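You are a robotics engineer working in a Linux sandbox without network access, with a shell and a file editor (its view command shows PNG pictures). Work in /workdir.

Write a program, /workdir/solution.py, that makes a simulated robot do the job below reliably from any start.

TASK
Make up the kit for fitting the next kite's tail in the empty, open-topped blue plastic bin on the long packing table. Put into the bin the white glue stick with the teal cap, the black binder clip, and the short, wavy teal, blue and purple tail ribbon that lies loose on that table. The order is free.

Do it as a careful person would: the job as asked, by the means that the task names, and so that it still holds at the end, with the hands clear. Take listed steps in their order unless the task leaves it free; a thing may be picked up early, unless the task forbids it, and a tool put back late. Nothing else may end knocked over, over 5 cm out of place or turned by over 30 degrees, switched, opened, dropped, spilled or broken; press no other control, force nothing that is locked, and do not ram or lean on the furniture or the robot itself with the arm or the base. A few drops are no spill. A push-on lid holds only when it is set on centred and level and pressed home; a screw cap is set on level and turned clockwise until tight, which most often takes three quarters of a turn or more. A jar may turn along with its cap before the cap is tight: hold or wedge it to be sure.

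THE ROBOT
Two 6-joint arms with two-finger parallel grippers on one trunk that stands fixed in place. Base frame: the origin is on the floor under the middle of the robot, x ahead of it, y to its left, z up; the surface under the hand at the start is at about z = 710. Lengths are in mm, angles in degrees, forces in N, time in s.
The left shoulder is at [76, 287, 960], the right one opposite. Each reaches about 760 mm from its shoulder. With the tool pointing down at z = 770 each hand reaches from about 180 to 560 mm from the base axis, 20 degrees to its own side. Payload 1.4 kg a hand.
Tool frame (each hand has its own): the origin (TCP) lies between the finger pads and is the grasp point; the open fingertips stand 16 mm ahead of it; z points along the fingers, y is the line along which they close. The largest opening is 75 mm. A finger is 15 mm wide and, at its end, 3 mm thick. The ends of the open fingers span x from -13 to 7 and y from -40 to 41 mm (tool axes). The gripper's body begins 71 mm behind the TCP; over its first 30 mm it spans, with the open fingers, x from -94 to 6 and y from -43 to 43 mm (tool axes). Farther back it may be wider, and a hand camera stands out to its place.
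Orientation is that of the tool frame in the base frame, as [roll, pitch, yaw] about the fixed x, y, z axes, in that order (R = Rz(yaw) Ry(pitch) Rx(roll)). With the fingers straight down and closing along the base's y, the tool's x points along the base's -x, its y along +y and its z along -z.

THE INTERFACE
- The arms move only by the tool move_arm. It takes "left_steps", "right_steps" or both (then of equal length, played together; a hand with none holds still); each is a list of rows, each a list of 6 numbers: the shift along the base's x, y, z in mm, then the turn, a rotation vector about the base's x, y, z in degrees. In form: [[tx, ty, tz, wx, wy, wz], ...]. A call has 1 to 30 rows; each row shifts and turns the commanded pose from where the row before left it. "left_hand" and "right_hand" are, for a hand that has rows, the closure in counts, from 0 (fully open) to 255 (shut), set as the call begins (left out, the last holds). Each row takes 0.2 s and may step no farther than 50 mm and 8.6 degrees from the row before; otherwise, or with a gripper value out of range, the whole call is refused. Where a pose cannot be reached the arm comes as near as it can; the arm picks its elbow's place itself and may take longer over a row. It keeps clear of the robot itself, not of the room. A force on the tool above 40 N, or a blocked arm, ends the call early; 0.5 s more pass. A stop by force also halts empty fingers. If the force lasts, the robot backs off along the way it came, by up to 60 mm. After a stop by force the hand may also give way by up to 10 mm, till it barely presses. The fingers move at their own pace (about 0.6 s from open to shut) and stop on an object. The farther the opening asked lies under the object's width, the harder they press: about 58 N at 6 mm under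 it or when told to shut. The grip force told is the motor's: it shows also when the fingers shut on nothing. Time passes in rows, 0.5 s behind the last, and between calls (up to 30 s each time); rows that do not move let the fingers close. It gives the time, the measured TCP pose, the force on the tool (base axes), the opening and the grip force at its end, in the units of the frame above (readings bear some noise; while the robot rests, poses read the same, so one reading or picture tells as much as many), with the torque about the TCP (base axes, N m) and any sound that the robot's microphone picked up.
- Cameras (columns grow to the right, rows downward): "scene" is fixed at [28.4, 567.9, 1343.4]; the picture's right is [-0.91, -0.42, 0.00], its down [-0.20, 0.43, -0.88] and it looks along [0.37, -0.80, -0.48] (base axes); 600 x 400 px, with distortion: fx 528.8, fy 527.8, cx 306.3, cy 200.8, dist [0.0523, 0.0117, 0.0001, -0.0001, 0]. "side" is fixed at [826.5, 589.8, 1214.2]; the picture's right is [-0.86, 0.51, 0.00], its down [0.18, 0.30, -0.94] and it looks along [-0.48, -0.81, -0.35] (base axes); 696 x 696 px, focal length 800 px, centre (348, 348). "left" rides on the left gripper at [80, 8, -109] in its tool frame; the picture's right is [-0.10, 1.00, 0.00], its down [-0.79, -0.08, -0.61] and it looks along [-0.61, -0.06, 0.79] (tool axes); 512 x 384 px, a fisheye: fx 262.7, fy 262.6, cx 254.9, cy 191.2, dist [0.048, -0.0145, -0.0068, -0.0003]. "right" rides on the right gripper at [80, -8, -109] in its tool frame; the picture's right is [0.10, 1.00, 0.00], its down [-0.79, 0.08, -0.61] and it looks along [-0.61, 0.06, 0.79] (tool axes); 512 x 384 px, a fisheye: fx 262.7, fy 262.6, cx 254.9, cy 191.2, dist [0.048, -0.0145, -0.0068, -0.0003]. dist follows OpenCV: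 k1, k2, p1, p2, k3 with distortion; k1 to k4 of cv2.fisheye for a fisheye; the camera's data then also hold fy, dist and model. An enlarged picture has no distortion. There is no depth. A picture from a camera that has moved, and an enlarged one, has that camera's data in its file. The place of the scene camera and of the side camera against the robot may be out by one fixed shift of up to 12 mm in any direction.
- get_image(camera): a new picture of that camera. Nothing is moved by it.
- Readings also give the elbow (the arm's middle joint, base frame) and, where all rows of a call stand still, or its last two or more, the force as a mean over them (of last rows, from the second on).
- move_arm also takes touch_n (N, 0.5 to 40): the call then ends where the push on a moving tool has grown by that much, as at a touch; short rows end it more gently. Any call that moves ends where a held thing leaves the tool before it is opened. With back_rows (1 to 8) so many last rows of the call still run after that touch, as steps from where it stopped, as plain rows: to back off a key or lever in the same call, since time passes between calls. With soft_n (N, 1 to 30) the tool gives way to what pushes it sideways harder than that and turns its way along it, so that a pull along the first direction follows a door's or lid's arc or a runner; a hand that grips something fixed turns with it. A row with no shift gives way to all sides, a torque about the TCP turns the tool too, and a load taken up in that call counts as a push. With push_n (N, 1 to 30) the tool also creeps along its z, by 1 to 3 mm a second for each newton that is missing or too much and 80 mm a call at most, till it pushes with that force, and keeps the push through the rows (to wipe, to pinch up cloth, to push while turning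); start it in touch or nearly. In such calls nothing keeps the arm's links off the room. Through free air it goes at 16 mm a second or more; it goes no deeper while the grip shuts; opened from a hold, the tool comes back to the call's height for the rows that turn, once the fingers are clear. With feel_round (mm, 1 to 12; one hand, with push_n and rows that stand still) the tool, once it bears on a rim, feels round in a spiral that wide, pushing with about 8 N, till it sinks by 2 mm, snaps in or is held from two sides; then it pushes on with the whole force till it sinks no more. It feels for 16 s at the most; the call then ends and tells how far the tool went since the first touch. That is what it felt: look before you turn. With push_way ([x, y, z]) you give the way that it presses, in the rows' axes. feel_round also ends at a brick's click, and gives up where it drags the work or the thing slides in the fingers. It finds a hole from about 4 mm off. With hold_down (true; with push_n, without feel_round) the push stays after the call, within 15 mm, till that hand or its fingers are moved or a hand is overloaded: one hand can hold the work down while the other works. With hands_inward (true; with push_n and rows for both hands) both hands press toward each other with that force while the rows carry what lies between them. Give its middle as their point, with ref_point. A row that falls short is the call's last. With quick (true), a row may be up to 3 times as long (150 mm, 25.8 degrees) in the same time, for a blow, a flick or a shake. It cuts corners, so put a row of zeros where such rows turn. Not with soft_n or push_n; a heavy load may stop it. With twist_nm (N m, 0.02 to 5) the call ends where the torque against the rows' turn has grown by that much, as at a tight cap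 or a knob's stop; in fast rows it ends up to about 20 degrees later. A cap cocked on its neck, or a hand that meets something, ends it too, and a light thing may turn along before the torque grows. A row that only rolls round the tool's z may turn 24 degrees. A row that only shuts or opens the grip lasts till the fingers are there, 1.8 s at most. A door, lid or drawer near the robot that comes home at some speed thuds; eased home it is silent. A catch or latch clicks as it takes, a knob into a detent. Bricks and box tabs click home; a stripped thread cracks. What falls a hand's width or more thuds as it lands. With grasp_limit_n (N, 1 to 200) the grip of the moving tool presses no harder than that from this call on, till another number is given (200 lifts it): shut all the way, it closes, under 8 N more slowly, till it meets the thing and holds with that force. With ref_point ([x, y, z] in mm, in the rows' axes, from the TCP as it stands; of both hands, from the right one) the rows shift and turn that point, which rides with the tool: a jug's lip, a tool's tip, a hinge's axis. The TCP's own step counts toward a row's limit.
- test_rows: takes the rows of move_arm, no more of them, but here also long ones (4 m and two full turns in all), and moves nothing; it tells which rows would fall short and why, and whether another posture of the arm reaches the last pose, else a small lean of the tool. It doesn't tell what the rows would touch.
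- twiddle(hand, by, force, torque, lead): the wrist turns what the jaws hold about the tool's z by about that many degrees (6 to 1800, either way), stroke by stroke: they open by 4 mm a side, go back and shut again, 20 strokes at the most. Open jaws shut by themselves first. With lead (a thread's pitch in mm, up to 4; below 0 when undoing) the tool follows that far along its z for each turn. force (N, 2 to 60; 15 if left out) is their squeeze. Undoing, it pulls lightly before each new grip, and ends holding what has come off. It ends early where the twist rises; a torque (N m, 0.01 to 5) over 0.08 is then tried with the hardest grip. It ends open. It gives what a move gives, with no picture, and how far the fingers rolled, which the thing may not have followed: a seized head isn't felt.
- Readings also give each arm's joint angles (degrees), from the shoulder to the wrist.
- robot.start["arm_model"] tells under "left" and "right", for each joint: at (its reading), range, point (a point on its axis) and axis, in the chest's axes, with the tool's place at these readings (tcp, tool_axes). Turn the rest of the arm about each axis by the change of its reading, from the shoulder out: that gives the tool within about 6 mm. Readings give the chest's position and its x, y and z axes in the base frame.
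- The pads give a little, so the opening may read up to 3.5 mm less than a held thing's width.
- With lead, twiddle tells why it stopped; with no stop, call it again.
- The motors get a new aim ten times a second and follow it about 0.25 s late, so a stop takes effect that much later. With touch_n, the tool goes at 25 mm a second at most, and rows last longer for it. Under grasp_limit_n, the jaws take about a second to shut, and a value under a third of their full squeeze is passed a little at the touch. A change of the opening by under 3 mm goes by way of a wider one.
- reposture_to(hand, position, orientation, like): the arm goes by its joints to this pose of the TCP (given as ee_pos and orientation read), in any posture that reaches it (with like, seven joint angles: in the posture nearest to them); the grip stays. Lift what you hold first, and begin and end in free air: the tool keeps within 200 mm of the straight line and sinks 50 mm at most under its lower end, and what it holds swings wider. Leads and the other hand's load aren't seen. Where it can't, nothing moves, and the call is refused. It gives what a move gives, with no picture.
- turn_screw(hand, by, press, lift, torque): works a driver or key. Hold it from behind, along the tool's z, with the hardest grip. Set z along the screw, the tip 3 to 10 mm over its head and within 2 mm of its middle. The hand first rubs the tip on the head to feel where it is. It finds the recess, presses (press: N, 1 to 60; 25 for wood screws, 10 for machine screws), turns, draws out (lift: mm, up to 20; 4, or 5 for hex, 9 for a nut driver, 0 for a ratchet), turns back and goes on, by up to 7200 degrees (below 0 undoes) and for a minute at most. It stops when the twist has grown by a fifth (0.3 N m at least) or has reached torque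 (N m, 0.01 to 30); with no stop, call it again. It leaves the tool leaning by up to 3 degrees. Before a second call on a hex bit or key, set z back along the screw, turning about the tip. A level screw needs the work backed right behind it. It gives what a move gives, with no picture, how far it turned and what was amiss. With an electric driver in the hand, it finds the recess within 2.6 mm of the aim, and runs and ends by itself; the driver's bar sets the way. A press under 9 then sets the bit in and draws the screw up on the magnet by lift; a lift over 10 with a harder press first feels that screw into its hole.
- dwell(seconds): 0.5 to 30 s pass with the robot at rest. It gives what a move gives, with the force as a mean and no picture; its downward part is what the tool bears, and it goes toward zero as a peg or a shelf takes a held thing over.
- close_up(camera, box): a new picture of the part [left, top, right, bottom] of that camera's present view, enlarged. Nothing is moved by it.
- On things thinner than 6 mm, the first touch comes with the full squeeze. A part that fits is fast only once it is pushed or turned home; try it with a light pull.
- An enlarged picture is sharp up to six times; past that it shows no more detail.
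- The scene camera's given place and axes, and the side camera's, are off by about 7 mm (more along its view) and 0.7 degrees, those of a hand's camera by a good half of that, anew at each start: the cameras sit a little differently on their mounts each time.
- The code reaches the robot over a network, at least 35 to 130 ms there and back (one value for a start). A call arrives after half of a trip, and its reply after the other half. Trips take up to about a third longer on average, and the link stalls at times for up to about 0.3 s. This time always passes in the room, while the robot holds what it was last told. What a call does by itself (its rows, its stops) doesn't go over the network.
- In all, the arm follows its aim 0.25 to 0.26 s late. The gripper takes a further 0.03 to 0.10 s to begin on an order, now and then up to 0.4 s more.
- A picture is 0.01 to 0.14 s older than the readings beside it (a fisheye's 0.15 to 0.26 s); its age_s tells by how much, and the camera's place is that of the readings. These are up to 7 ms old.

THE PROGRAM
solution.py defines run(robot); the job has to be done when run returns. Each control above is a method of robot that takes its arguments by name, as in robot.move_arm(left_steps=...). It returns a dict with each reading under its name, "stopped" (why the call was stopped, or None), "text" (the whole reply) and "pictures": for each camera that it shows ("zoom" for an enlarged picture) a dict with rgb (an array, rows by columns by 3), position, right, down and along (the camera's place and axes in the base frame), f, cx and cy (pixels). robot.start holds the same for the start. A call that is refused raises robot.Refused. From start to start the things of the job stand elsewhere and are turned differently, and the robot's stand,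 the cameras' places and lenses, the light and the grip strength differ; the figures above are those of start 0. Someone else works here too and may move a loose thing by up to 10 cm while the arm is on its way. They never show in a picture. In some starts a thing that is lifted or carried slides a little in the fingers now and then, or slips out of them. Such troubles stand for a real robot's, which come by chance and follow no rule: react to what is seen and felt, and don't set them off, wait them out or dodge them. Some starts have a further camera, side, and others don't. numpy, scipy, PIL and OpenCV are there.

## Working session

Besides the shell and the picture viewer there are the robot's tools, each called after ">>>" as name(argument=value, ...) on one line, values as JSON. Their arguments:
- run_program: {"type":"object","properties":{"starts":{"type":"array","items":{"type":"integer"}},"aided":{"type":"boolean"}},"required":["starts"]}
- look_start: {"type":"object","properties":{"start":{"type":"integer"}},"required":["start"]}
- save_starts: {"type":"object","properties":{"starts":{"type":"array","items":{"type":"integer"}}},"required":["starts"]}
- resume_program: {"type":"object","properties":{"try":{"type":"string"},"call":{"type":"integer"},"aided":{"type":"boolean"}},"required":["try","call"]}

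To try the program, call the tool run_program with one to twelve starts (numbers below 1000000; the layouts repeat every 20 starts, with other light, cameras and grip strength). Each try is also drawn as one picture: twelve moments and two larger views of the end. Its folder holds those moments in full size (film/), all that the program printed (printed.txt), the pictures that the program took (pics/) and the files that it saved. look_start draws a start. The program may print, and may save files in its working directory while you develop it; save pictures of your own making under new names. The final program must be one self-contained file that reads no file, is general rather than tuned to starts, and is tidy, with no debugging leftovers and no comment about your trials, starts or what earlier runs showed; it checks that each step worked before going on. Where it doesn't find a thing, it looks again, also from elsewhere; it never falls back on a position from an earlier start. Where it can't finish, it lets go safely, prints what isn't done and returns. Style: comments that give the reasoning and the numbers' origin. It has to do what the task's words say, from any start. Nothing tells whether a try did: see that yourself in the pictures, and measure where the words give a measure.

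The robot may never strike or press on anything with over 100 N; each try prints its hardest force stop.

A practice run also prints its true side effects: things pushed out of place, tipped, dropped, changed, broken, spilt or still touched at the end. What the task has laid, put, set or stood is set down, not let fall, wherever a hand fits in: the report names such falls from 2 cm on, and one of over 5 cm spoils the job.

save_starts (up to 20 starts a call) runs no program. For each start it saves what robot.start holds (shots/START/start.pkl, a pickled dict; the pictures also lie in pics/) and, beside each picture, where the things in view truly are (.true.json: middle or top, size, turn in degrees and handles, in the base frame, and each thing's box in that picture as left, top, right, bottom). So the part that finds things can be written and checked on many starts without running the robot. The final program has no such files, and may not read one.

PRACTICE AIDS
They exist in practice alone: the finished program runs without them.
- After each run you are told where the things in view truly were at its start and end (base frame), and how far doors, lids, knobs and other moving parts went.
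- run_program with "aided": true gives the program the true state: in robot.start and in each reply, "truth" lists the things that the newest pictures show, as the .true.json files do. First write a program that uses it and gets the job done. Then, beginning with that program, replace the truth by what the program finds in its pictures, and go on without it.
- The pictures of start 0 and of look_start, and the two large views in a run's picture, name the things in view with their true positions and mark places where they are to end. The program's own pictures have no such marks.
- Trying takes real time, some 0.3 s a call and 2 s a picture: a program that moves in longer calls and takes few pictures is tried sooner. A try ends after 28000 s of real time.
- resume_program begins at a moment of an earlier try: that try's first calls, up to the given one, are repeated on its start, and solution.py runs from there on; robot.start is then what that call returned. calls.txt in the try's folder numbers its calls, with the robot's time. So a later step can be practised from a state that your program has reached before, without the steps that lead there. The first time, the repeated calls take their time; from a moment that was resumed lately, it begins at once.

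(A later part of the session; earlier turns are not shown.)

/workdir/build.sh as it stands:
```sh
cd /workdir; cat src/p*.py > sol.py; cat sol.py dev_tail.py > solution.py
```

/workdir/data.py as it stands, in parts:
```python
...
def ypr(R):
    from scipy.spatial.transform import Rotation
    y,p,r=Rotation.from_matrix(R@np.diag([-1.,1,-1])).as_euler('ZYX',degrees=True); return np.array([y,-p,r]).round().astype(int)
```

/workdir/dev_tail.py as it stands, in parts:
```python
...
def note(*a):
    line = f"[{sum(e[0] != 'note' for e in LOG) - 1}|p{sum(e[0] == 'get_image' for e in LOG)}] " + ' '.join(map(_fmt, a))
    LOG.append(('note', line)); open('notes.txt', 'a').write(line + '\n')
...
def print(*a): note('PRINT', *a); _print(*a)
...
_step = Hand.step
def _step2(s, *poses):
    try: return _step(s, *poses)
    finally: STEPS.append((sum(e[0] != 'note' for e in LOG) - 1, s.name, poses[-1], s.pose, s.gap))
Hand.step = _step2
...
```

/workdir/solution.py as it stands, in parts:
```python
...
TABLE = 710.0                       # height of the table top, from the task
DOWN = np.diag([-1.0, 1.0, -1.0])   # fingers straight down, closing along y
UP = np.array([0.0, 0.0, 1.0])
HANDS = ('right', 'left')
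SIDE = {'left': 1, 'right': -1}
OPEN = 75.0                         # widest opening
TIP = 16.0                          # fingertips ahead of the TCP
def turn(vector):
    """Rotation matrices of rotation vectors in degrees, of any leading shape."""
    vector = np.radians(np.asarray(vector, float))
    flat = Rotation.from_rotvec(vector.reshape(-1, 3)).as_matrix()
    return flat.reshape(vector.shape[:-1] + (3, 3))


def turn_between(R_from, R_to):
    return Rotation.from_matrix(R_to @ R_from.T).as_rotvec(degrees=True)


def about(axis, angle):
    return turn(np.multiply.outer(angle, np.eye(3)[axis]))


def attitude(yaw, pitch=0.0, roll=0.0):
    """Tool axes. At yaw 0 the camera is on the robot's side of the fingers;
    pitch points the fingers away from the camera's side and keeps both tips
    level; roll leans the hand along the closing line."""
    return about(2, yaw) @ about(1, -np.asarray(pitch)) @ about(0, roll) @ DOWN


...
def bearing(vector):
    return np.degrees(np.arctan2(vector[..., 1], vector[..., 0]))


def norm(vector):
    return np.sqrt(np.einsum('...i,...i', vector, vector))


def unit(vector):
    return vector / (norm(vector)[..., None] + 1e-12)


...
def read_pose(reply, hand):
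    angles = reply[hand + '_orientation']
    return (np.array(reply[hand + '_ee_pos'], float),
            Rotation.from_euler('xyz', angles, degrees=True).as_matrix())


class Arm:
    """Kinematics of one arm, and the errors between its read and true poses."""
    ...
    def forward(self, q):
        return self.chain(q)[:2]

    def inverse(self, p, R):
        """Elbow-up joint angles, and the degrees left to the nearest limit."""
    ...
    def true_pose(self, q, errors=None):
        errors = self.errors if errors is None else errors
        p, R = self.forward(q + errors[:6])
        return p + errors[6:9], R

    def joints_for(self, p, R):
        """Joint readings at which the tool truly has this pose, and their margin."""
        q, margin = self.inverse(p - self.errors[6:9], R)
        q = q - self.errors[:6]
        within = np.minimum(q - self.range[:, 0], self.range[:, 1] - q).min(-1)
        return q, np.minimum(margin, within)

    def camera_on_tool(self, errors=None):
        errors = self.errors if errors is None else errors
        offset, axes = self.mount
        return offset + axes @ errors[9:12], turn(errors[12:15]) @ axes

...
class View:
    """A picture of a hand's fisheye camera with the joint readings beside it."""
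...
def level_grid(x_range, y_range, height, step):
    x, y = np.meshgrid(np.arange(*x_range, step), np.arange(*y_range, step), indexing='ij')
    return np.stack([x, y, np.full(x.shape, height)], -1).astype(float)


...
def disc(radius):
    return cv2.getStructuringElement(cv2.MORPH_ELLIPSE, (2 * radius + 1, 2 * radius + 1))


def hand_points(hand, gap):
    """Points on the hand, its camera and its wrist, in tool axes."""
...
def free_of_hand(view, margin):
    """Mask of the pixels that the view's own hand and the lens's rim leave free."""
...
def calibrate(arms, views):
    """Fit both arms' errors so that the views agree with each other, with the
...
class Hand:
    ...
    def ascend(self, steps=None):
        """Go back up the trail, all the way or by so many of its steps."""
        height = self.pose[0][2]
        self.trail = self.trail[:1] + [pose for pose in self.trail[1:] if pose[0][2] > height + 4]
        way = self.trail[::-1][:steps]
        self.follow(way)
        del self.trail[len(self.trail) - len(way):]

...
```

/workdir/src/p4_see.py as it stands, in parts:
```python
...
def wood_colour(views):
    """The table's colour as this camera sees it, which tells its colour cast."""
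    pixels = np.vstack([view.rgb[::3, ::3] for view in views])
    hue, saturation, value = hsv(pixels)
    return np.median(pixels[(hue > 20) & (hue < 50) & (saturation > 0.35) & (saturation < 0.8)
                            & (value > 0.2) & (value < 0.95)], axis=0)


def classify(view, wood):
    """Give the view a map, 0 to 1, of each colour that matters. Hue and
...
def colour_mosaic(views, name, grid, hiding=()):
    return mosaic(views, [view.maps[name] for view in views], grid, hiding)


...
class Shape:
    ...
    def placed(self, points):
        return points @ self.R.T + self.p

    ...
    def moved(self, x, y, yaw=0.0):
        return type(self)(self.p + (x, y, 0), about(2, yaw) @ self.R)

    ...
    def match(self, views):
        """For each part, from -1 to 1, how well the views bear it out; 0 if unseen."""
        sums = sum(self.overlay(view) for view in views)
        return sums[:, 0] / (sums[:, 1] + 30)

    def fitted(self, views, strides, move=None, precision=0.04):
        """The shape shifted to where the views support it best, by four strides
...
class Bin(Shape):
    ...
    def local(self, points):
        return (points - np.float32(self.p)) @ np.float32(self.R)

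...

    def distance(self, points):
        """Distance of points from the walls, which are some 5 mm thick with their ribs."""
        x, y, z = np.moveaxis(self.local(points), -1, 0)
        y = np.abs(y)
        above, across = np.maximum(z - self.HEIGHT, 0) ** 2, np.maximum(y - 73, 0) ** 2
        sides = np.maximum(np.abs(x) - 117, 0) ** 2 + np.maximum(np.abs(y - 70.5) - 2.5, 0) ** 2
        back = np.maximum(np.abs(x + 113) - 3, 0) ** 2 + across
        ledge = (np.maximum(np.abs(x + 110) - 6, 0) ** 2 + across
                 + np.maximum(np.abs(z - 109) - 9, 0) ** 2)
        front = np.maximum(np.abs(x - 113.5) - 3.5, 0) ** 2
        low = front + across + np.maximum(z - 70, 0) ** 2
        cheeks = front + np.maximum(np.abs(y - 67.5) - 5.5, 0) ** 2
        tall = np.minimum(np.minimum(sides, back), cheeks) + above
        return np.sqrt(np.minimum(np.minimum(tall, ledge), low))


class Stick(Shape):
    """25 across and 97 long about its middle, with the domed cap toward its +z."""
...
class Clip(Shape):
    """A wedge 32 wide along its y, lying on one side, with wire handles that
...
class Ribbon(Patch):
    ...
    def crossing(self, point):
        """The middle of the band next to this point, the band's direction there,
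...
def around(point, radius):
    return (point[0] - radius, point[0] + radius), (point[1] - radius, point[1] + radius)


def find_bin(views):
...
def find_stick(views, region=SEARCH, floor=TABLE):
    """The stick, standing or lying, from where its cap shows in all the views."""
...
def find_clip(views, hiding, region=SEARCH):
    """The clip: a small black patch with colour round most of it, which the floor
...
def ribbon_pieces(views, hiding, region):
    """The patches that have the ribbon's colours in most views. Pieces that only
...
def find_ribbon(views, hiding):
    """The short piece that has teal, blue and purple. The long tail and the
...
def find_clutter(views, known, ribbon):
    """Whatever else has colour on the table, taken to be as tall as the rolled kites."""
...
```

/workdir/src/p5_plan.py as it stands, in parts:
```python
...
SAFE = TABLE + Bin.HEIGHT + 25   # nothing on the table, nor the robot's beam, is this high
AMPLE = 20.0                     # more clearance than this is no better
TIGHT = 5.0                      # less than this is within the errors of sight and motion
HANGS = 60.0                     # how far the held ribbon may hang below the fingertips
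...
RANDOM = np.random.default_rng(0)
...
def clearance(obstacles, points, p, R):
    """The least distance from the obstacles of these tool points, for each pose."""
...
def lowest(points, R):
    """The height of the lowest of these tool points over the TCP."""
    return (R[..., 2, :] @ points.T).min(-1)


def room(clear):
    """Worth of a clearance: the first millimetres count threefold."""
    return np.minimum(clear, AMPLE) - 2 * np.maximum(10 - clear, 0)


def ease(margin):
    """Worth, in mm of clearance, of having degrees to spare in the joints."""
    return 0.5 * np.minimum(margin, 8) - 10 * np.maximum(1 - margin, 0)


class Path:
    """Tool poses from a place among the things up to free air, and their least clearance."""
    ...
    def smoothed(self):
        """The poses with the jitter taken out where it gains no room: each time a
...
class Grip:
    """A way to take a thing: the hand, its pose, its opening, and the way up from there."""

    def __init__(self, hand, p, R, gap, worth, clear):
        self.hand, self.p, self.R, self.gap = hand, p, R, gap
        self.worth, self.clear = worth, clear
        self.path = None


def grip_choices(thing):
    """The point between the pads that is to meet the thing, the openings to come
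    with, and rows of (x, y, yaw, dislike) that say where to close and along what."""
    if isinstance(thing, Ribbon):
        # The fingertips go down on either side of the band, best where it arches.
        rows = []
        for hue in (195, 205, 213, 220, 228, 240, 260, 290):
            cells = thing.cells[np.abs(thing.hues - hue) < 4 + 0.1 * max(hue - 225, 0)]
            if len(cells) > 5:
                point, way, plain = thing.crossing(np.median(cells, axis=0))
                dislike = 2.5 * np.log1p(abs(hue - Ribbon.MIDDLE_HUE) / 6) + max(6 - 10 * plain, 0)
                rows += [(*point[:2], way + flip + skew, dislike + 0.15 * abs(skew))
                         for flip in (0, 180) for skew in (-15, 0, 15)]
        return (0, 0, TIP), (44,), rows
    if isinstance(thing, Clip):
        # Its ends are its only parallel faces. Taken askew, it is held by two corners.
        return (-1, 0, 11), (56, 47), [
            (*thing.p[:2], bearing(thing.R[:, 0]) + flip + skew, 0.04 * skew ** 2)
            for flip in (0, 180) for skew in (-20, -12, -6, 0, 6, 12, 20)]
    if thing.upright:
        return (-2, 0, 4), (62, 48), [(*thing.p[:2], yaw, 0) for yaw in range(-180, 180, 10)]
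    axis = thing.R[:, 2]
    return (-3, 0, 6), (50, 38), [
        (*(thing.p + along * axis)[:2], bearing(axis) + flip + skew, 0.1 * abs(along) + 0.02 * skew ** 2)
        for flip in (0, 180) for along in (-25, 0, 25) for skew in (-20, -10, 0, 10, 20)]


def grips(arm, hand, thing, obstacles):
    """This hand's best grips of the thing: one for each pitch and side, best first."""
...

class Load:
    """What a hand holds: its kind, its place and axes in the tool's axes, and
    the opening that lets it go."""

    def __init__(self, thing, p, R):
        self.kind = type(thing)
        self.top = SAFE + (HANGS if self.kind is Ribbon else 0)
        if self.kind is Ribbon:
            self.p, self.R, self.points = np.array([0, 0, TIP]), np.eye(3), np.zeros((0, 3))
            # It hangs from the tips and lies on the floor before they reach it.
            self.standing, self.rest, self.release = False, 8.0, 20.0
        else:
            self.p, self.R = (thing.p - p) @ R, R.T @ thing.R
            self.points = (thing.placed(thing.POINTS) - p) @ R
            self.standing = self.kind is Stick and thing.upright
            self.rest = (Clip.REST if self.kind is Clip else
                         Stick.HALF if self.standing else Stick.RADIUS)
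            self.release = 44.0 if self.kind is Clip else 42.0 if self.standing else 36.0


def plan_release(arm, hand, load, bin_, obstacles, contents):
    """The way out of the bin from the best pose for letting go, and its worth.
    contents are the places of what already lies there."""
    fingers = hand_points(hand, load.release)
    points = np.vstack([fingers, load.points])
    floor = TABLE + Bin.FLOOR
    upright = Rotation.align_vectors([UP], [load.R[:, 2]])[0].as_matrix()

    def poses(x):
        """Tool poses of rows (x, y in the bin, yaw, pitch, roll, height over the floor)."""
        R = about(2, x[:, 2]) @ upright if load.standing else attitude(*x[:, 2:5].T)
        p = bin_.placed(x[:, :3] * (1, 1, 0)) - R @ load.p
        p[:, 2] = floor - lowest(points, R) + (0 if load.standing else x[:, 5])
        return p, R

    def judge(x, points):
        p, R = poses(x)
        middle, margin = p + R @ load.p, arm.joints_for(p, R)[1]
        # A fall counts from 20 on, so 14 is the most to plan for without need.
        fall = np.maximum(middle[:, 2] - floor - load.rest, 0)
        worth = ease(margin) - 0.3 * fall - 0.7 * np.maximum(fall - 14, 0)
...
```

View /workdir/view/s.png

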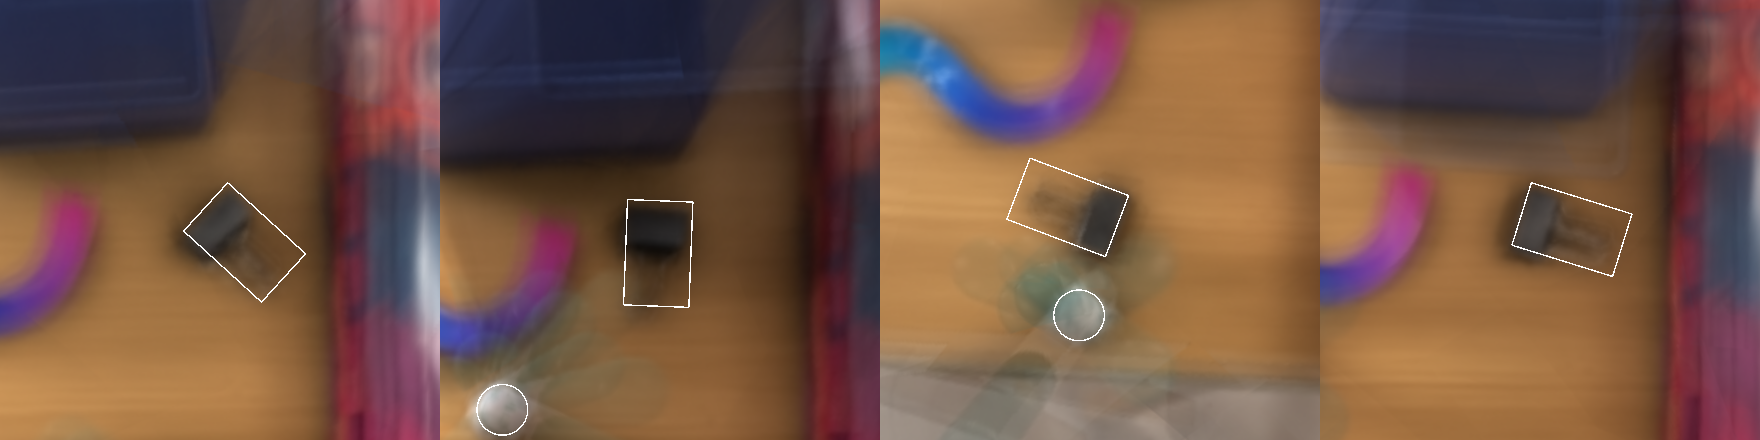

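```bash
cd /workdir && cat > src/p6_motion.py <<'E'


# -------------------------------------------------------------------- motion

# Degrees by which friction holds each joint back, whichever way it moves.
LAG = np.array([0.15, 0.6, 0.35, 0.2, 0.25, 0.25])
# The most that the aim is corrected by, in mm and degrees. The arm gives about
# 0.5 N for each mm, so a blocked hand presses with less than 20 N.
TRIM = np.array([8.0, 8.0, 12.0, 1.5, 1.5, 1.5])
REST = [[0.0] * 6] * 2   # still rows, in which the soft arm comes to rest


class Setback(Exception):
    """A step did not turn out as planned, so the table must be looked at anew."""


class Hand:
    """One arm with its gripper and camera, steered by where the tool truly is."""

    def __init__(self, robot, name):
        self.robot, self.name = robot, name
        self.arm, self.reply = Arm(robot.start, name), robot.start
        self.first_view = View(self.arm, name, robot.start['pictures'][name], robot.start)
        self.wood = None
        self.load = None
        self.trail = []   # the poses by which it has come down from free air
        self.aim_where_it_is()

    def aim_where_it_is(self):
        self.aim, self.goal = read_pose(self.reply, self.name), self.joints
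        self.lead, self.trim = np.zeros(6), np.zeros(6)

    @property
    def joints(self):
        return self.arm.inverse(*read_pose(self.reply, self.name))[0]

    @property
    def pose(self):
        return self.arm.true_pose(self.joints)

    @property
    def gap(self):
        return self.reply[self.name + '_finger_gap']

    def look(self):
        picture = self.robot.get_image(camera=self.name)['pictures'][self.name]
        view = View(self.arm, self.name, picture, self.reply)
        if self.wood is not None:
            classify(view, self.wood)
        return view

    def play(self, rows, **options):
        """Send rows, and tell whether all were run."""
        self.reply = self.robot.move_arm(**{self.name + '_steps': rows}, **options)
        astray = norm(read_pose(self.reply, self.name)[0] - self.aim[0]) > 45
        if self.reply['stopped'] or 'out of reach' in self.reply['text'] or astray:
            self.aim_where_it_is()
            if self.reply['stopped']:
                raise Setback(f"the {self.name} arm was stopped: {self.reply['stopped']}")
            return False
        return True

    def set_gap(self, gap):
        self.play(REST, **{self.name + '_hand': int(round(255 * (1 - gap / OPEN)))})

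    def drive(self, course, stride):
        """Run through these joint readings. A joint that turns back is given its
        slack on top, and part of the last miss is made up for: all of it would
        set the arm hunting."""
        (p, R), (p_now, R_now) = self.arm.forward(self.goal), read_pose(self.reply, self.name)
        trim = np.clip(self.trim + 0.6 * np.append(p - p_now, turn_between(R_now, R)), -TRIM, TRIM)
        aims = [self.goal + self.lead]
        for q in course:
            self.lead, self.goal = np.clip(self.lead + q - self.goal, -LAG, LAG), q
            pieces = int(2 * np.abs(q + self.lead - aims[-1]).max()) + 2
            aims += list(np.linspace(aims[-1], q + self.lead, pieces + 1)[1:])
        places, axes = self.arm.forward(np.array(aims[1:]))
        places, axes, self.trim = places + trim[:3], turn(trim[3:]) @ axes, trim
        # The half-degree pieces are joined into rows of one stride or 5 degrees.
        rows = []
        for k, pose in enumerate(zip(places, axes), 1):
            shift, swing = pose[0] - self.aim[0], turn_between(self.aim[1], pose[1])
            if norm(shift) > stride or norm(swing) > 5 or k == len(places):
                rows.append([*map(float, shift), *map(float, swing)])
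                self.aim = pose
                if len(rows) == 28 or k == len(places):
                    if not self.play(rows + REST):
                        return
                    rows = []

    def step(self, p, R):
        self.drive([self.arm.joints_for(p, R)[0]], 8.0)

    def miss(self, p, R):
        # A degree moves the far parts of the hand by some 2 mm.
        now = self.pose
        return max(norm(now[0] - p), 2 * norm(turn_between(now[1], R)))

    def settle(self, p, R, within, tries=3):
        """Correct the pose till it is within so many mm, and tell whether it is."""
        for _ in range(tries):
            if self.miss(p, R) > within:
                self.step(p, R)
        return self.miss(p, R) <= within

    def travel(self, p, R):
        """Go through free air by the joints, with the shoulder raised on the way
        as far as it takes to keep the hand and its load over everything."""
        points, top = hand_points(self.name, OPEN), SAFE + 20
        if self.load:
            points, top = np.vstack([points, self.load.points]), self.load.top
        part = np.linspace(0, 1, 41)[:, None]
        for _ in range(3):
            direct = self.goal + part * (self.arm.joints_for(p, R)[0] - self.goal)
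            for hump in range(0, 33, 2):
                course = direct - hump * np.sin(np.pi * part) * np.eye(6)[1]
                places, axes = self.arm.true_pose(course)
                heights = places[:, 2] + lowest(points, axes)
                if heights.min() > min(heights[0], heights[-1], top) - 3:
                    break
            self.drive(course[1:], 28.0)
            if self.miss(p, R) < 14:
                return
        raise Setback(f'the {self.name} arm fell short of its pose')

    def follow(self, p, R):
        """One step along a path. Friction explains a miss of 10 mm, but not one that lasts."""
        self.step(p, R)
        if not self.settle(p, R, 9):
            self.trim[:] = 0
            raise Setback(f'something holds the {self.name} hand back')

    def descend(self, poses):
        for pose in poses:
            self.trail.append(pose)
            self.follow(*pose)

    def land(self, p, R, press=0.0):
        """Sink to the foot of a path, and so much deeper, unless something bears
        the hand before. What is corrected for in touch is forgotten again."""
        trim = self.trim.copy()
        for _ in range(3):
            self.step(p - press * UP, R)
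            if self.pose[0][2] < p[2] - press + 1.5:
                break
        self.landed = trim

    def ascend(self, steps=None):
        """Go back up the trail, all the way or by so many of its steps."""
        height = self.pose[0][2]
        self.trail[1:] = [pose for pose in self.trail[1:] if pose[0][2] > height + 4]
        for pose in self.trail[::-1][:steps]:
            self.follow(*pose)
            self.trail.pop()

    def park(self):
        """Stand aside, high up and out of the other arm's way."""
        self.travel(np.array([260.0, 380.0 * SIDE[self.name], 1000.0]), DOWN)
E
python3 - <<'E'
s=open('/workdir/src/p6_motion.py').read()
s=s.replace('''        the hand before. What is corrected for in touch is forgotten again."""
        trim = self.trim.copy()
''','''        the hand before."""
''').replace("        self.landed = trim\n","")
s=s.replace('''        height = self.pose[0][2]
        self.trail[1:]''','''        # What was added to the aim while landing would now hold the hand down.
        height, self.trim[2] = self.pose[0][2], max(self.trim[2], -2)
        self.trail[1:]''')
open('/workdir/src/p6_motion.py','w').write(s)

s=open('/workdir/src/p5_plan.py').read()
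a=s.index("class Load:")
s=s[:a]+'''class Load:
    """What a hand holds: its kind, its place and axes in the tool's axes, and
    the opening that lets it go."""

    def __init__(self, thing, p, R):
        self.kind = type(thing)
        self.top = SAFE + (HANGS if self.kind is Ribbon else 0)
        if self.kind is Ribbon:
            self.p, self.R, self.points = np.array([0, 0, TIP]), np.eye(3), np.zeros((0, 3))
            # It hangs from the tips and lies on the floor before they reach it.
            self.standing, self.rest, self.release = False, 8.0, 20.0
        else:
            self.p, self.R = (thing.p - p) @ R, R.T @ thing.R
            self.points = (thing.placed(thing.POINTS) - p) @ R
            self.standing = self.kind is Stick and thing.upright
            self.rest = (Clip.REST if self.kind is Clip else
                         Stick.HALF if self.standing else Stick.RADIUS)
            self.release = 46.0 if self.kind is Clip else 42.0 if self.standing else 36.0

    def level(self, yaw):
        """Tool axes in which a standing load is upright, and turned by this yaw."""
        return about(2, yaw) @ Rotation.align_vectors([UP], [self.R[:, 2]])[0].as_matrix()


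def plan_release(arm, hand, load, bin_, obstacles, contents):
    """The way out of the bin from the best pose for letting go, and its worth.
    contents are the places of what already lies there."""
    points = np.vstack([hand_points(hand, load.release), load.points])
    floor = TABLE + Bin.FLOOR

    def poses(x):
        """Tool poses of rows (x, y in the bin, yaw, pitch, roll, height over the floor)."""
        R = load.level(x[:, 2]) if load.standing else attitude(*x[:, 2:5].T)
        p = bin_.placed(x[:, :3] * (1, 1, 0)) - R @ load.p
        p[:, 2] = floor - lowest(points, R) + (0 if load.standing else x[:, 5])
        return p, R

    def judge(x, points):
        p, R = poses(x)
        middle, margin = p + R @ load.p, arm.joints_for(p, R)[1]
        # A fall counts from 20 on, so 12 is the most to plan for without need.
        fall = np.maximum(middle[:, 2] - floor - load.rest, 0)
        worth = ease(margin) - 0.3 * fall - 0.7 * np.maximum(fall - 12, 0)
        for place in contents:
            near = np.maximum(55 - norm(middle[:, :2] - place[:2]), 0)
            worth -= (0.4 if load.kind is Stick else 0.03) * near
        if load.kind is not Stick:
            # Keep the end nearer the robot free: the stick can't be stood at the other.
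            worth += 0.06 * np.minimum(middle[:, 0] - bin_.p[0], 20)
        if load.kind is Ribbon:
            # Its ends reach 110 from the grip and must not lie over a wall, least
            # of all the low one.
            worth -= (0.3 * np.maximum(x[:, 0] - 25, 0) + 0.1 * np.maximum(-x[:, 0] - 30, 0)
                      + 0.06 * np.abs(x[:, 1]))
        return p, R, worth + room(clearance(obstacles, points, p, R))

    # Sift poses within reach, which are few if the bin stands far off, and then
    # improve the best of them by ever smaller changes.
    low, high = np.array([-95, -55, -180, -30, -42, 0]), np.array([95, 55, 180, 55, 42, 35])
    x, wanted = np.zeros((0, 6)), 1000 if load.standing else 6000
    for _ in range(8):
        if len(x) < wanted:
            drawn = RANDOM.uniform(low, high, (3 * wanted, 6))
            x = np.vstack([x, drawn[arm.joints_for(*poses(drawn))[1] > 0]])[:wanted]
    if len(x) < 40:
        return None, -np.inf
    x = x[np.argsort(-judge(x, points[::2])[2])[:200]]
    worth = judge(x, points)[2]
    beyond = np.eye(6)[2] * 90
    for keep, spread in zip((40, 30, 20, 12, 12, 8, 8), (0.08, 0.06, 0.05, 0.04, 0.03, 0.02, 0.01)):
        x = x[np.argsort(-worth)[:keep]]
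        tries = RANDOM.normal(0, spread, (keep, 30, 6)) * np.minimum(high - low, 120)
        tries[:, 0] = 0
        tries = np.clip(x[:, None] + tries, low - beyond, high + beyond)
        worths = judge(tries.reshape(-1, 6), points)[2].reshape(keep, -1)
        x, worth = tries[np.arange(keep), worths.argmax(1)], worths.max(1)

    best, most = None, -np.inf
    for p, R, worth in sorted(zip(*judge(x, points)), key=lambda pose: -pose[2]):
        if worth > most:
            path = Path(arm, obstacles, points, p, R, 30 if load.standing else 0, load.top)
            worth += room(path.clear) - room(clearance(obstacles, points, p, R))
            if path.clear > TIGHT and worth > most:
                best, most = path, worth
    return best, most


def plan_set_down(arm, hand, load, R, spots, obstacles):
    """The way up from the first of these spots of the table where the load can
    be set down, leaning as it did when it was taken with the tool axes R."""
    points = np.vstack([hand_points(hand, load.release), load.points])
    for spot, yaw in product(spots, (0, -30, 30, -60, 60)):
        axes = about(2, yaw) @ R
        p = spot - axes @ load.p
        p[2] = TABLE - lowest(points, axes)
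        if arm.joints_for(p, axes)[1] > 4 and clearance(obstacles, points, p, axes) > 15:
            path = Path(arm, obstacles, points, p, axes, 30, load.top)
            if path.clear > 12:
                return path
    return None


def plan_move(arms, thing, obstacles, plan_way_down):
    """The grip from which the thing can best be both taken and set down, or None.
    plan_way_down gives, for a grip and its load, a path and that path's worth."""
    best, most = None, -np.inf
    for hand, arm in arms.items():
        solved = 0
        for grip in grips(arm, hand, thing, obstacles)[:8]:
            # No way down is worth more than ample clearance with joints to spare.
            if solved >= 3 or grip.worth + AMPLE + 3 < most:
                break
            load = Load(thing, grip.p, grip.R)
            points = np.vstack([hand_points(hand, grip.gap), load.points])
            grip.way_up = Path(arm, obstacles, points, grip.p, grip.R, 36, load.top)
            if grip.way_up.clear < TIGHT:
                continue
            grip.way_down, worth = plan_way_down(grip, load)
            worth += grip.worth + room(grip.way_up.clear) - room(grip.clear)
            if worth > most:
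                best, most = grip, worth
            # How the ribbon was taken makes no difference to laying it down.
            solved += 3 if load.kind is Ribbon else 0 if load.standing else 1
    return best


def plan_look_in(lens, bin_, spot):
    """A pose in free air from which this view's camera sees the most of the bin's
    floor, above all round this spot."""
    arm, offset, mount = lens.arm, *lens.arm.camera_on_tool()
    x = RANDOM.uniform((-240, -150, 10, -130, -20, -40), (20, 150, 90, 130, 25, 40), (12000, 6))
    R = attitude(*x[:, 3:].T)
    p = bin_.p + x[:, :3]
    p[:, 2] = SAFE + x[:, 2] - lowest(hand_points(lens.hand, OPEN), R)
    within = arm.joints_for(p, R)[1] > 4
    p, R = p[within], R[within]
    camera = (p + R @ offset)[:, None]
    floor = bin_.placed(level_grid((-96, 97), (-56, 57), Bin.FLOOR, 16).reshape(-1, 3))
    rays = floor - camera
    pixels = lens.pixels(rays @ R @ mount).round().astype(int)
    free = np.pad(free_of_hand(lens, 8), 1)
    columns, rows = np.moveaxis(np.clip(pixels + 1, 0, np.subtract(free.shape[::-1], 1)), -1, 0)
    seen = free[rows, columns] * bin_.open_to(camera, rays)
    weights = 0.1 + np.exp(-(norm(floor[:, :2] - spot[:2]) / 40) ** 2)
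    best = (seen @ weights / weights.sum() - 0.001 * norm(camera[:, 0] - spot)).argmax()
    return p[best], R[best]
'''
s=s.replace("        self.path = None\n","        self.way_up = self.way_down = None\n")
s=s.replace('''its opening, and the way up from there."""''','''its opening, the way up from
    there, and the way down to where the thing is to go."""''')
s=s.replace("for skew in (-20, -12, -6, 0, 6, 12, 20)]","for skew in (-30, -20, -12, -6, 0, 6, 12, 20, 30)]")
s=s.replace("rows += [(*point[:2], way + flip + skew, dislike + 0.15 * abs(skew))\n                         for flip in (0, 180) for skew in (-15, 0, 15)]",
"rows += [(*point[:2], way + flip + skew, dislike + 0.15 * abs(skew) + 0.004 * skew ** 2)\n                         for flip in (0, 180) for skew in (-60, -35, -15, 0, 15, 35, 60, 90)]")
open('/workdir/src/p5_plan.py','w').write(s)

s=open('/workdir/src/p4_see.py').read()
s=s.replace('''    def distance(self, points):
        """Distance of points from the walls''','''    def open_to(self, camera, rays):
        """Which of these rays from a camera above pass in through the rim. A
        ledge narrows it at the back."""
        reach = (TABLE + self.HEIGHT - camera[..., 2]) / np.minimum(rays[..., 2], -1e-3)
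        x, y, _ = np.moveaxis(self.local(camera + rays * reach[..., None]), -1, 0)
        return (x > -100) & (x < 110) & (np.abs(y) < 65)

    def distance(self, points):
        """Distance of points from the walls''')
s+='''

def find_bare_table(views, hiding):
    """Spots with plain wood for 30 all round: off the edge, the gap and the kites."""
    grid = level_grid((230, 520), (-300, 300), TABLE, 5.0)
    wood, count = colour_mosaic(views, 'wood', grid, hiding)
    bare = cv2.erode(np.uint8((wood > 0.6) & (count > 1.5)), disc(6))
    return grid[::4, ::4][bare[::4, ::4] > 0]
'''
open('/workdir/src/p4_see.py','w').write(s)
E
cat > src/p7_job.py <<'E'


# ------------------------------------------------------------------- the job

# Where the right hand looks from (place, yaw, pitch, roll); the left mirrors it.
# Every joint differs between them, as the calibration needs, and the last two
# look along the table from its side, past the bin's walls.
LOOKOUTS = (((300, -130, 960), 0, 0, 0), ((330, -50, 900), -45, 0, 0),
            ((380, -20, 930), 0, 10, 0), ((450, -10, 930), 25, 20, 0),
            ((530, -20, 910), 90, 0, -30), ((380, -30, 900), 90, 0, -10))
ORDER = (Clip, Ribbon, Stick)
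# What the opening reads on each thing: its width, less up to 3.5 that the pads give.
HELD = {Clip: (8, 42), Ribbon: (0.7, 22), Stick: (18, 29)}
HOVER = 3   # steps above a path's foot from which the thing is looked at again


def holds(hand):
    low, high = HELD[hand.load.kind]
    return low < hand.gap < high


def seen_again(thing, view, grip, hiding):
    """The thing as this close view shows it, and by how much the grip must shift."""
    if isinstance(thing, Ribbon):
        spot = grip.p + TIP * grip.R[:, 2]
        colour, count = colour_mosaic([view], 'ribbon', thing.cells[None], hiding)
        pieces = ribbon_pieces([view], hiding, around(spot, 60))
        piece = min(pieces, key=lambda piece: piece.distance(spot), default=None)
        note('overlap', colour[count[0] > 0.5].mean(), (count > 0.5).mean())
        if piece is None or piece.distance(spot) > 15 or colour[count[0] > 0.5].mean() < 0.45:
            return None, None
        # Only the place across the band matters.
        across = grip.R[:, 1]
        return thing, across * ((piece.crossing(spot)[0] - spot) @ across)
    seen = thing.fitted([view], (4, 4) if isinstance(thing, Stick) and thing.upright else (4, 4, 6))
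    shift, ray = seen.p - thing.p, unit(thing.p - view.position)
    # The flatter the view, the less it tells of the distance along it.
    along = unit(ray * (1, 1, 0))
    shift -= along * (shift @ along) * 0.25 / (0.25 + ray[2] ** 2)
    swing = norm(turn_between(thing.R, seen.R))
    note('refit', thing.match([view]), seen.match([view]), seen.p - thing.p, shift, swing, ray[2])
    if seen.match([view]).min() < 0.2 or norm(shift) > 11 or swing > 18:
        return None, None
    return thing.moved(*shift[:2]), shift


class Job:
    def __init__(self, robot):
        self.hands = {name: Hand(robot, name) for name in HANDS}
        self.arms = {name: hand.arm for name, hand in self.hands.items()}
        self.bin = self.clutter = self.bare = None
        self.loose = {}    # for each kind on the table, the thing as it lies
        self.packed = {}   # for each kind in the bin, its place in the bin's own axes
        self.stick_moved = False

    def survey(self):
        """Pictures of the table, by the hands that are free."""
        views = []
        for name, hand in self.hands.items():
            mirror = -SIDE[name]
            for place, yaw, pitch, roll in () if hand.load else LOOKOUTS:
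                p = np.multiply(place, (1, mirror, 1)) + 0.0
                R = attitude(mirror * yaw, pitch, mirror * roll)
                hand.travel(p, R)
                views.append(hand.look())
            hand.park()
        return views

    def get_ready(self):
        views = [hand.first_view for hand in self.hands.values()]
        self.hands['left'].park()
        views += self.survey()
        miss, counts = calibrate(self.arms, views)
        note('calibration', miss, counts)
        for name, hand in self.hands.items():
            hand.wood = wood_colour([view for view in views if view.hand == name])
        for view in views:
            classify(view, self.hands[view.hand].wood)
        self.take_stock(views)

    def take_stock(self, views):
        self.bin = find_bin(views)
        if self.bin is None:
            raise Setback('the bin is not in sight')
        stick = find_stick(views)
        hiding = [thing for thing in (self.bin, stick) if thing]
        things = {Stick: stick, Clip: find_clip(views, hiding), Ribbon: find_ribbon(views, hiding)}
        self.loose = {kind: thing for kind, thing in things.items()
                      if thing and not self.bin.holds(thing.p) and kind not in self.packed}
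        self.clutter = find_clutter(views, hiding, things[Ribbon])
        self.bare = find_bare_table(views, hiding)
        note('stock', self.bin.p, bearing(self.bin.R[:, 0]), *[(k.NAME[:4], t.p.round().tolist()) for k, t in self.loose.items()])

    def obstacles(self, *left_out):
        things = [thing for kind, thing in self.loose.items() if kind not in left_out]
        return [self.bin, Beam, self.clutter] + things

    def way_into_bin(self, grip, load):
        obstacles = [self.bin, Beam]
        if Stick in self.loose and load.kind is not Stick:
            obstacles.append(self.loose[Stick])
        contents = [self.bin.placed(place) for place in self.packed.values()]
        return plan_release(self.arms[grip.hand], grip.hand, load, self.bin, obstacles, contents)

    def way_to_table(self, grip, load):
        """To the bare spot that is farthest from the other things, up to a hand's breadth."""
        others = [thing for kind, thing in self.loose.items() if kind is not load.kind]
        apart = np.min([np.full(len(self.bare), 150.0), 60 + self.bin.distance(self.bare)]
                       + [thing.distance(self.bare) for thing in others], axis=0)
        spots = self.bare[np.argsort(0.05 * norm(self.bare - grip.p) - apart)]
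        path = plan_set_down(self.arms[grip.hand], grip.hand, load, grip.R, spots[:40],
                             self.obstacles(load.kind))
        return path, AMPLE if path else -np.inf

    def pick_up(self, hand, thing, grip):
        kind, poses = type(thing), grip.way_up.smoothed()
        hand.set_gap(grip.gap)
        hand.travel(*poses[-1])
        hand.trail = poses[-1:]
        hand.look()
        hand.descend(poses[HOVER:-1][::-1])
        thing, shift = seen_again(thing, hand.look(), grip, [self.bin])
        if thing is None:
            raise Setback(f'the {kind.NAME} is no longer where it was')
        note('shift', shift)
        poses = [(p + shift, R) for p, R in poses[:HOVER]]
        hand.descend(poses[:0:-1])
        hand.settle(*poses[1], 3)
        hand.land(*poses[0], press=4 if kind is Ribbon else 0)
        hand.look()
        hand.load = Load(thing, *hand.pose)
        hand.set_gap(0)
        note('closed', hand.gap, hand.pose[0] - poses[0][0])
        if not holds(hand):
            raise Setback(f'the fingers missed the {kind.NAME}')
        del self.loose[kind]
        hand.ascend()
        if not holds(hand):
            raise Setback(f'the {kind.NAME} slipped')

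    def put_down(self, hand, path):
        """Set the load down at the foot of the path, and tell where it is."""
        load, poses = hand.load, path.smoothed()
        hand.travel(*poses[-1])
        hand.trail = poses[-1:]
        view = hand.look()
        seen = self.bin.fitted([view], (3, 3, 1))
        note('bin', self.bin.match([view]), seen.match([view]), seen.p - self.bin.p, hand.gap)
        hand.descend(poses[-2:0:-1])
        hand.land(*poses[0], press=3 if load.standing else 0)
        note('down', hand.gap, hand.pose[0] - poses[0][0])
        if not holds(hand):
            raise Setback(f'the {load.kind.NAME} slipped')
        p, R = hand.pose
        hand.load = None
        hand.set_gap(load.release)
        hand.ascend()
        return p + R @ load.p

    def stick_in_the_way(self):
        """Whether the clip can be taken much better once the stick is gone."""
        if self.stick_moved or Stick not in self.loose or Clip not in self.loose:
            return False
        now, without = (
            max((grip.worth for hand, arm in self.arms.items()
                 for grip in grips(arm, hand, self.loose[Clip], obstacles)), default=-99)
            for obstacles in (self.obstacles(Clip), self.obstacles(Clip, Stick)))
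        note('clip worth', now, without)
        return without > now + 9

    def next_move(self):
        blocked = self.stick_in_the_way()
        moves = [(kind, self.way_into_bin) for kind in ORDER]
        if blocked:
            moves = [(Ribbon, self.way_into_bin), (Stick, self.way_to_table)] + moves
        for kind, way in moves:
            grip = kind in self.loose and plan_move(self.arms, self.loose[kind],
                                                    self.obstacles(kind), way)
            if grip:
                return kind, grip, way == self.way_into_bin
        raise Setback('no way was found to take what is left')

    def pack_next(self):
        kind, grip, to_bin = self.next_move()
        hand = self.hands[grip.hand]
        note('plan', kind.NAME, grip.hand, (grip.p, grip.R), grip.gap, grip.way_up.clear, to_bin, grip.way_down.poses[0], grip.way_down.clear)
        thing = self.loose[kind]
        self.pick_up(hand, thing, grip)
        place = self.put_down(hand, grip.way_down)
        hand.set_gap(OPEN)
        if to_bin:
            self.packed[kind] = self.bin.local(place)
            hand.travel(*plan_look_in(hand.first_view, self.bin, place))
            hand.look()
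            note('packed', kind.NAME, place)
        else:
            self.stick_moved = True
            self.loose[kind] = thing.moved(*(place - thing.p)[:2])
        hand.park()

    def back_off(self):
        for hand in self.hands.values():
            if hand.load and not holds(hand):
                hand.load = None
            if hand.load:
                hand.set_gap(hand.load.release)
                hand.load = None
            hand.ascend()
            hand.set_gap(OPEN)
            hand.park()


def run(robot):
    job = Job(robot)
    job.get_ready()
    setbacks = 0
    while len(job.packed) < len(ORDER) and setbacks < 3:
        try:
            job.pack_next()
        except Setback as setback:
            setbacks += 1
            print('Looking again:', setback)
            job.back_off()
            job.take_stock(job.survey())
E
sed -i 's/def _step2(s, \*poses):/def _step2(s, *pose):/; s/_step(s, \*poses)/_step(s, *pose)/; s/poses\[-1\], s.pose/pose, s.pose/' dev_tail.py; sh build.sh; cat > t19.py <<'E'
from lg import *
import solution as S, time
S.note=lambda *a: print(*map(S._fmt,a))
from data import seen
arms,views,T=seen(102)
class Rb: start=pickle.load(open(glob.glob('runs/006_start102')[0]+'/log.pkl','rb'))[0][1]
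j=S.Job(Rb)
for h in HANDS: j.arms[h].errors=arms[h].errors
j.take_stock(views); print(len(j.bare))
t=time.time(); k,g,b=j.next_move(); print(k.NAME,b,time.time()-t); del j.loose[k]
t=time.time(); k,g,b=j.next_move(); print(k.NAME,b,g.p,g.way_down.poses[0][0],ypr(g.way_down.poses[0][1]),time.time()-t)
t=time.time(); p,R=S.plan_look_in(j.hands['right'].first_view,j.bin,j.bin.p+(-60,20,10)); print(p,ypr(R),time.time()-t)
E
python3 t19.py
```

```text
stock [540.2 -10.1 710. ] 3.90 ('glue', [302.0, 5.0, 758.0]) ('bind', [243.0, -26.0, 717.0]) ('ribb', [355.0, 41.0, 714.0])
110
clip worth -99 22.00
ribbon True 5.204920768737793
clip worth -99 22.00
glue stick False [299.8   0.9 788.6] [287.9 156.4 788.6] [60 42  0] 11.408112049102783
[503.7 -27.4 903.9] [-83  -9   7] 0.14638876914978027
```

>>> run_program(starts=[22,24,32,35,38,28], aided=true)

```text
start 22: the program ran to its end; ended at 652 s after 383 calls; force stops 0; side effects: binder clip was dropped, not set down; binder clip was let fall 11 cm into its place; picture: runs/012_start22/film.png
truly, at the start (base frame, mm): glue stick middle [316.0, 1.0, 758.0], turned 108.0 degrees; bin marked TAILS middle [554.0, -15.0, 773.0], turned 93.0 degrees; binder clip middle [246.0, -31.0, 718.0], turned 99.0 degrees; curled ribbon middle [372.0, 39.0, 714.0]; kite rod middle [495.0, 224.0, 711.0]; long rainbow tail middle [446.0, 340.0, 695.0]; kite rod middle [447.0, 426.0, 711.0]
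truly, at the end (base frame, mm): glue stick middle [491.0, -20.0, 763.0], turned 174.0 degrees; bin marked TAILS middle [554.0, -15.0, 773.0], turned 94.0 degrees; binder clip middle [556.0, -3.0, 723.0], turned -145.0 degrees; curled ribbon middle [547.0, -19.0, 722.0]; kite rod middle [447.0, 426.0, 711.0]; long rainbow tail middle [446.0, 340.0, 695.0]; kite rod middle [491.0, 471.0, 711.0]; kite rod middle [495.0, 224.0, 711.0]; crumpled tissue middle [338.0, 662.0, 717.0]; kite rod middle [503.0, -560.0, 711.0]; kite with tails middle [570.0, 429.0, 710.0]; packed kite middle [608.0, -354.0, 746.0]; packed kite middle [595.0, -296.0, 746.0]; packed kite middle [599.0, -354.0, 722.0], turned 90.0 degrees; kite rod middle [482.0, 630.0, 711.0]; packed kite middle [625.0, -354.0, 738.0], turned 90.0 degrees
truly, parts that move: tape reel turns from 0 (shut) to 360 (open) degrees: 0 at the start, 0 to 0 on the way, 0 at the end
Looking again: something holds the left hand back
Looking again: no way was found to take what is left
Looking again: no way was found to take what is left

start 24: the program ran to its end; ended at 437 s after 243 calls; force stops 0; side effects: none; picture: runs/012_start24/film.png
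truly, at the start (base frame, mm): glue stick middle [390.0, 28.0, 758.0], turned 129.0 degrees; bin marked TAILS middle [663.0, -7.0, 773.0], turned 92.0 degrees; binder clip middle [358.0, -46.0, 718.0], turned -93.0 degrees; curled ribbon middle [472.0, 39.0, 714.0]
truly, at the end (base frame, mm): glue stick middle [636.0, 3.0, 763.0], turned -175.0 degrees; bin marked TAILS middle [663.0, -7.0, 773.0], turned 92.0 degrees; binder clip middle [681.0, -26.0, 723.0], turned 5.0 degrees; curled ribbon middle [635.0, -33.0, 722.0]; kite rod middle [547.0, 426.0, 711.0]; long rainbow tail middle [546.0, 340.0, 695.0]; crumpled tissue middle [439.0, 662.0, 717.0]
truly, parts that move: tape reel turns from 0 (shut) to 360 (open) degrees: 0 at the start, 0 to 0 on the way, 0 at the end

start 32: the program ran to its end; ended at 509 s after 298 calls; force stops 0; side effects: none; picture: runs/012_start32/film.png
truly, at the start (base frame, mm): glue stick middle [301.0, 9.0, 758.0], turned 77.0 degrees; bin marked TAILS middle [604.0, -15.0, 773.0], turned 93.0 degrees; binder clip middle [430.0, -107.0, 718.0], turned 135.0 degrees; curled ribbon middle [422.0, 39.0, 714.0]; kite rod middle [545.0, 224.0, 711.0]
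truly, at the end (base frame, mm): glue stick middle [541.0, -18.0, 763.0], turned 132.0 degrees; bin marked TAILS middle [604.0, -15.0, 773.0], turned 93.0 degrees; binder clip middle [600.0, 14.0, 723.0], turned -171.0 degrees; curled ribbon middle [647.0, -18.0, 720.0]; kite rod middle [497.0, 426.0, 711.0]; long rainbow tail middle [496.0, 340.0, 695.0]; kite rod middle [541.0, 471.0, 711.0]; crumpled tissue middle [388.0, 662.0, 717.0]; kite rod middle [545.0, 224.0, 711.0]; kite rod middle [553.0, -560.0, 711.0]
Looking again: the binder clip is no longer where it was

start 35: the program ran to its end; ended at 398 s after 247 calls; force stops 0; side effects: none; picture: runs/012_start35/film.png
truly, at the start (base frame, mm): glue stick middle [406.0, -47.0, 758.0], turned 149.0 degrees; bin marked TAILS middle [654.0, -65.0, 773.0], turned 93.0 degrees; binder clip middle [485.0, -123.0, 718.0], turned 85.0 degrees; curled ribbon middle [472.0, -11.0, 714.0]
truly, at the end (base frame, mm): glue stick middle [609.0, -60.0, 763.0], turned -137.0 degrees; bin marked TAILS middle [654.0, -65.0, 773.0], turned 93.0 degrees; binder clip middle [703.0, -56.0, 723.0], turned 108.0 degrees; curled ribbon middle [661.0, -90.0, 719.0]; kite rod middle [547.0, 376.0, 711.0]; crumpled tissue middle [438.0, 612.0, 717.0]; long rainbow tail middle [546.0, 290.0, 695.0]; kite rod middle [591.0, 421.0, 711.0]
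truly, parts that move: tape reel turns from 0 (shut) to 360 (open) degrees: 0 at the start, 0 to 0 on the way, 0 at the end

start 38: the program ran to its end; ended at 514 s after 321 calls; force stops 0; side effects: none; picture: runs/012_start38/film.png
truly, at the start (base frame, mm): glue stick middle [300.0, 32.0, 758.0], turned -160.0 degrees; bin marked TAILS middle [606.0, 0.0, 772.0], turned 92.0 degrees; binder clip middle [353.0, 38.0, 718.0], turned -16.0 degrees; curled ribbon middle [422.0, 89.0, 714.0]; packed kite middle [658.0, -305.0, 746.0]; packed kite middle [644.0, -246.0, 746.0]; packed kite middle [648.0, -305.0, 722.0], turned 90.0 degrees; packed kite middle [675.0, -304.0, 738.0], turned 90.0 degrees; kite rod middle [553.0, -510.0, 711.0]; packed kite middle [649.0, -187.0, 730.0], turned 90.0 degrees; packed kite middle [688.0, -247.0, 738.0], turned 90.0 degrees; packed kite middle [684.0, -187.0, 746.0]; packed kite middle [696.0, -304.0, 730.0], turned 90.0 degrees; packed kite middle [679.0, -188.0, 738.0], turned 90.0 degrees; packed kite middle [645.0, -131.0, 746.0]; packed kite middle [642.0, -130.0, 722.0], turned 90.0 degrees
truly, at the end (base frame, mm): glue stick middle [542.0, -3.0, 763.0], turned 154.0 degrees; bin marked TAILS middle [606.0, 0.0, 772.0], turned 92.0 degrees; binder clip middle [591.0, -27.0, 723.0], turned 15.0 degrees; curled ribbon middle [620.0, -2.0, 728.0]; kite rod middle [497.0, 476.0, 711.0]; long rainbow tail middle [496.0, 390.0, 695.0]; kite rod middle [545.0, 273.0, 711.0]; kite rod middle [553.0, -510.0, 711.0]; kite rod middle [541.0, 520.0, 711.0]

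start 28: the program ran to its end; ended at 416 s after 248 calls; force stops 0; side effects: none; picture: runs/012_start28/film.png
truly, at the start (base frame, mm): glue stick middle [306.0, 30.0, 758.0], turned -92.0 degrees; bin marked TAILS middle [588.0, -36.0, 772.0], turned -90.0 degrees; binder clip middle [326.0, -62.0, 718.0], turned -42.0 degrees; curled ribbon middle [422.0, 39.0, 714.0]
truly, at the end (base frame, mm): glue stick middle [523.0, -33.0, 763.0], turned -38.0 degrees; bin marked TAILS middle [588.0, -36.0, 772.0], turned -90.0 degrees; binder clip middle [568.0, -50.0, 722.0], turned 83.0 degrees; curled ribbon middle [559.0, -30.0, 719.0]; kite rod middle [497.0, 426.0, 711.0]; long rainbow tail middle [496.0, 340.0, 695.0]; crumpled tissue middle [389.0, 662.0, 717.0]; kite rod middle [541.0, 470.0, 711.0]; kite rod middle [545.0, 223.0, 711.0]
```

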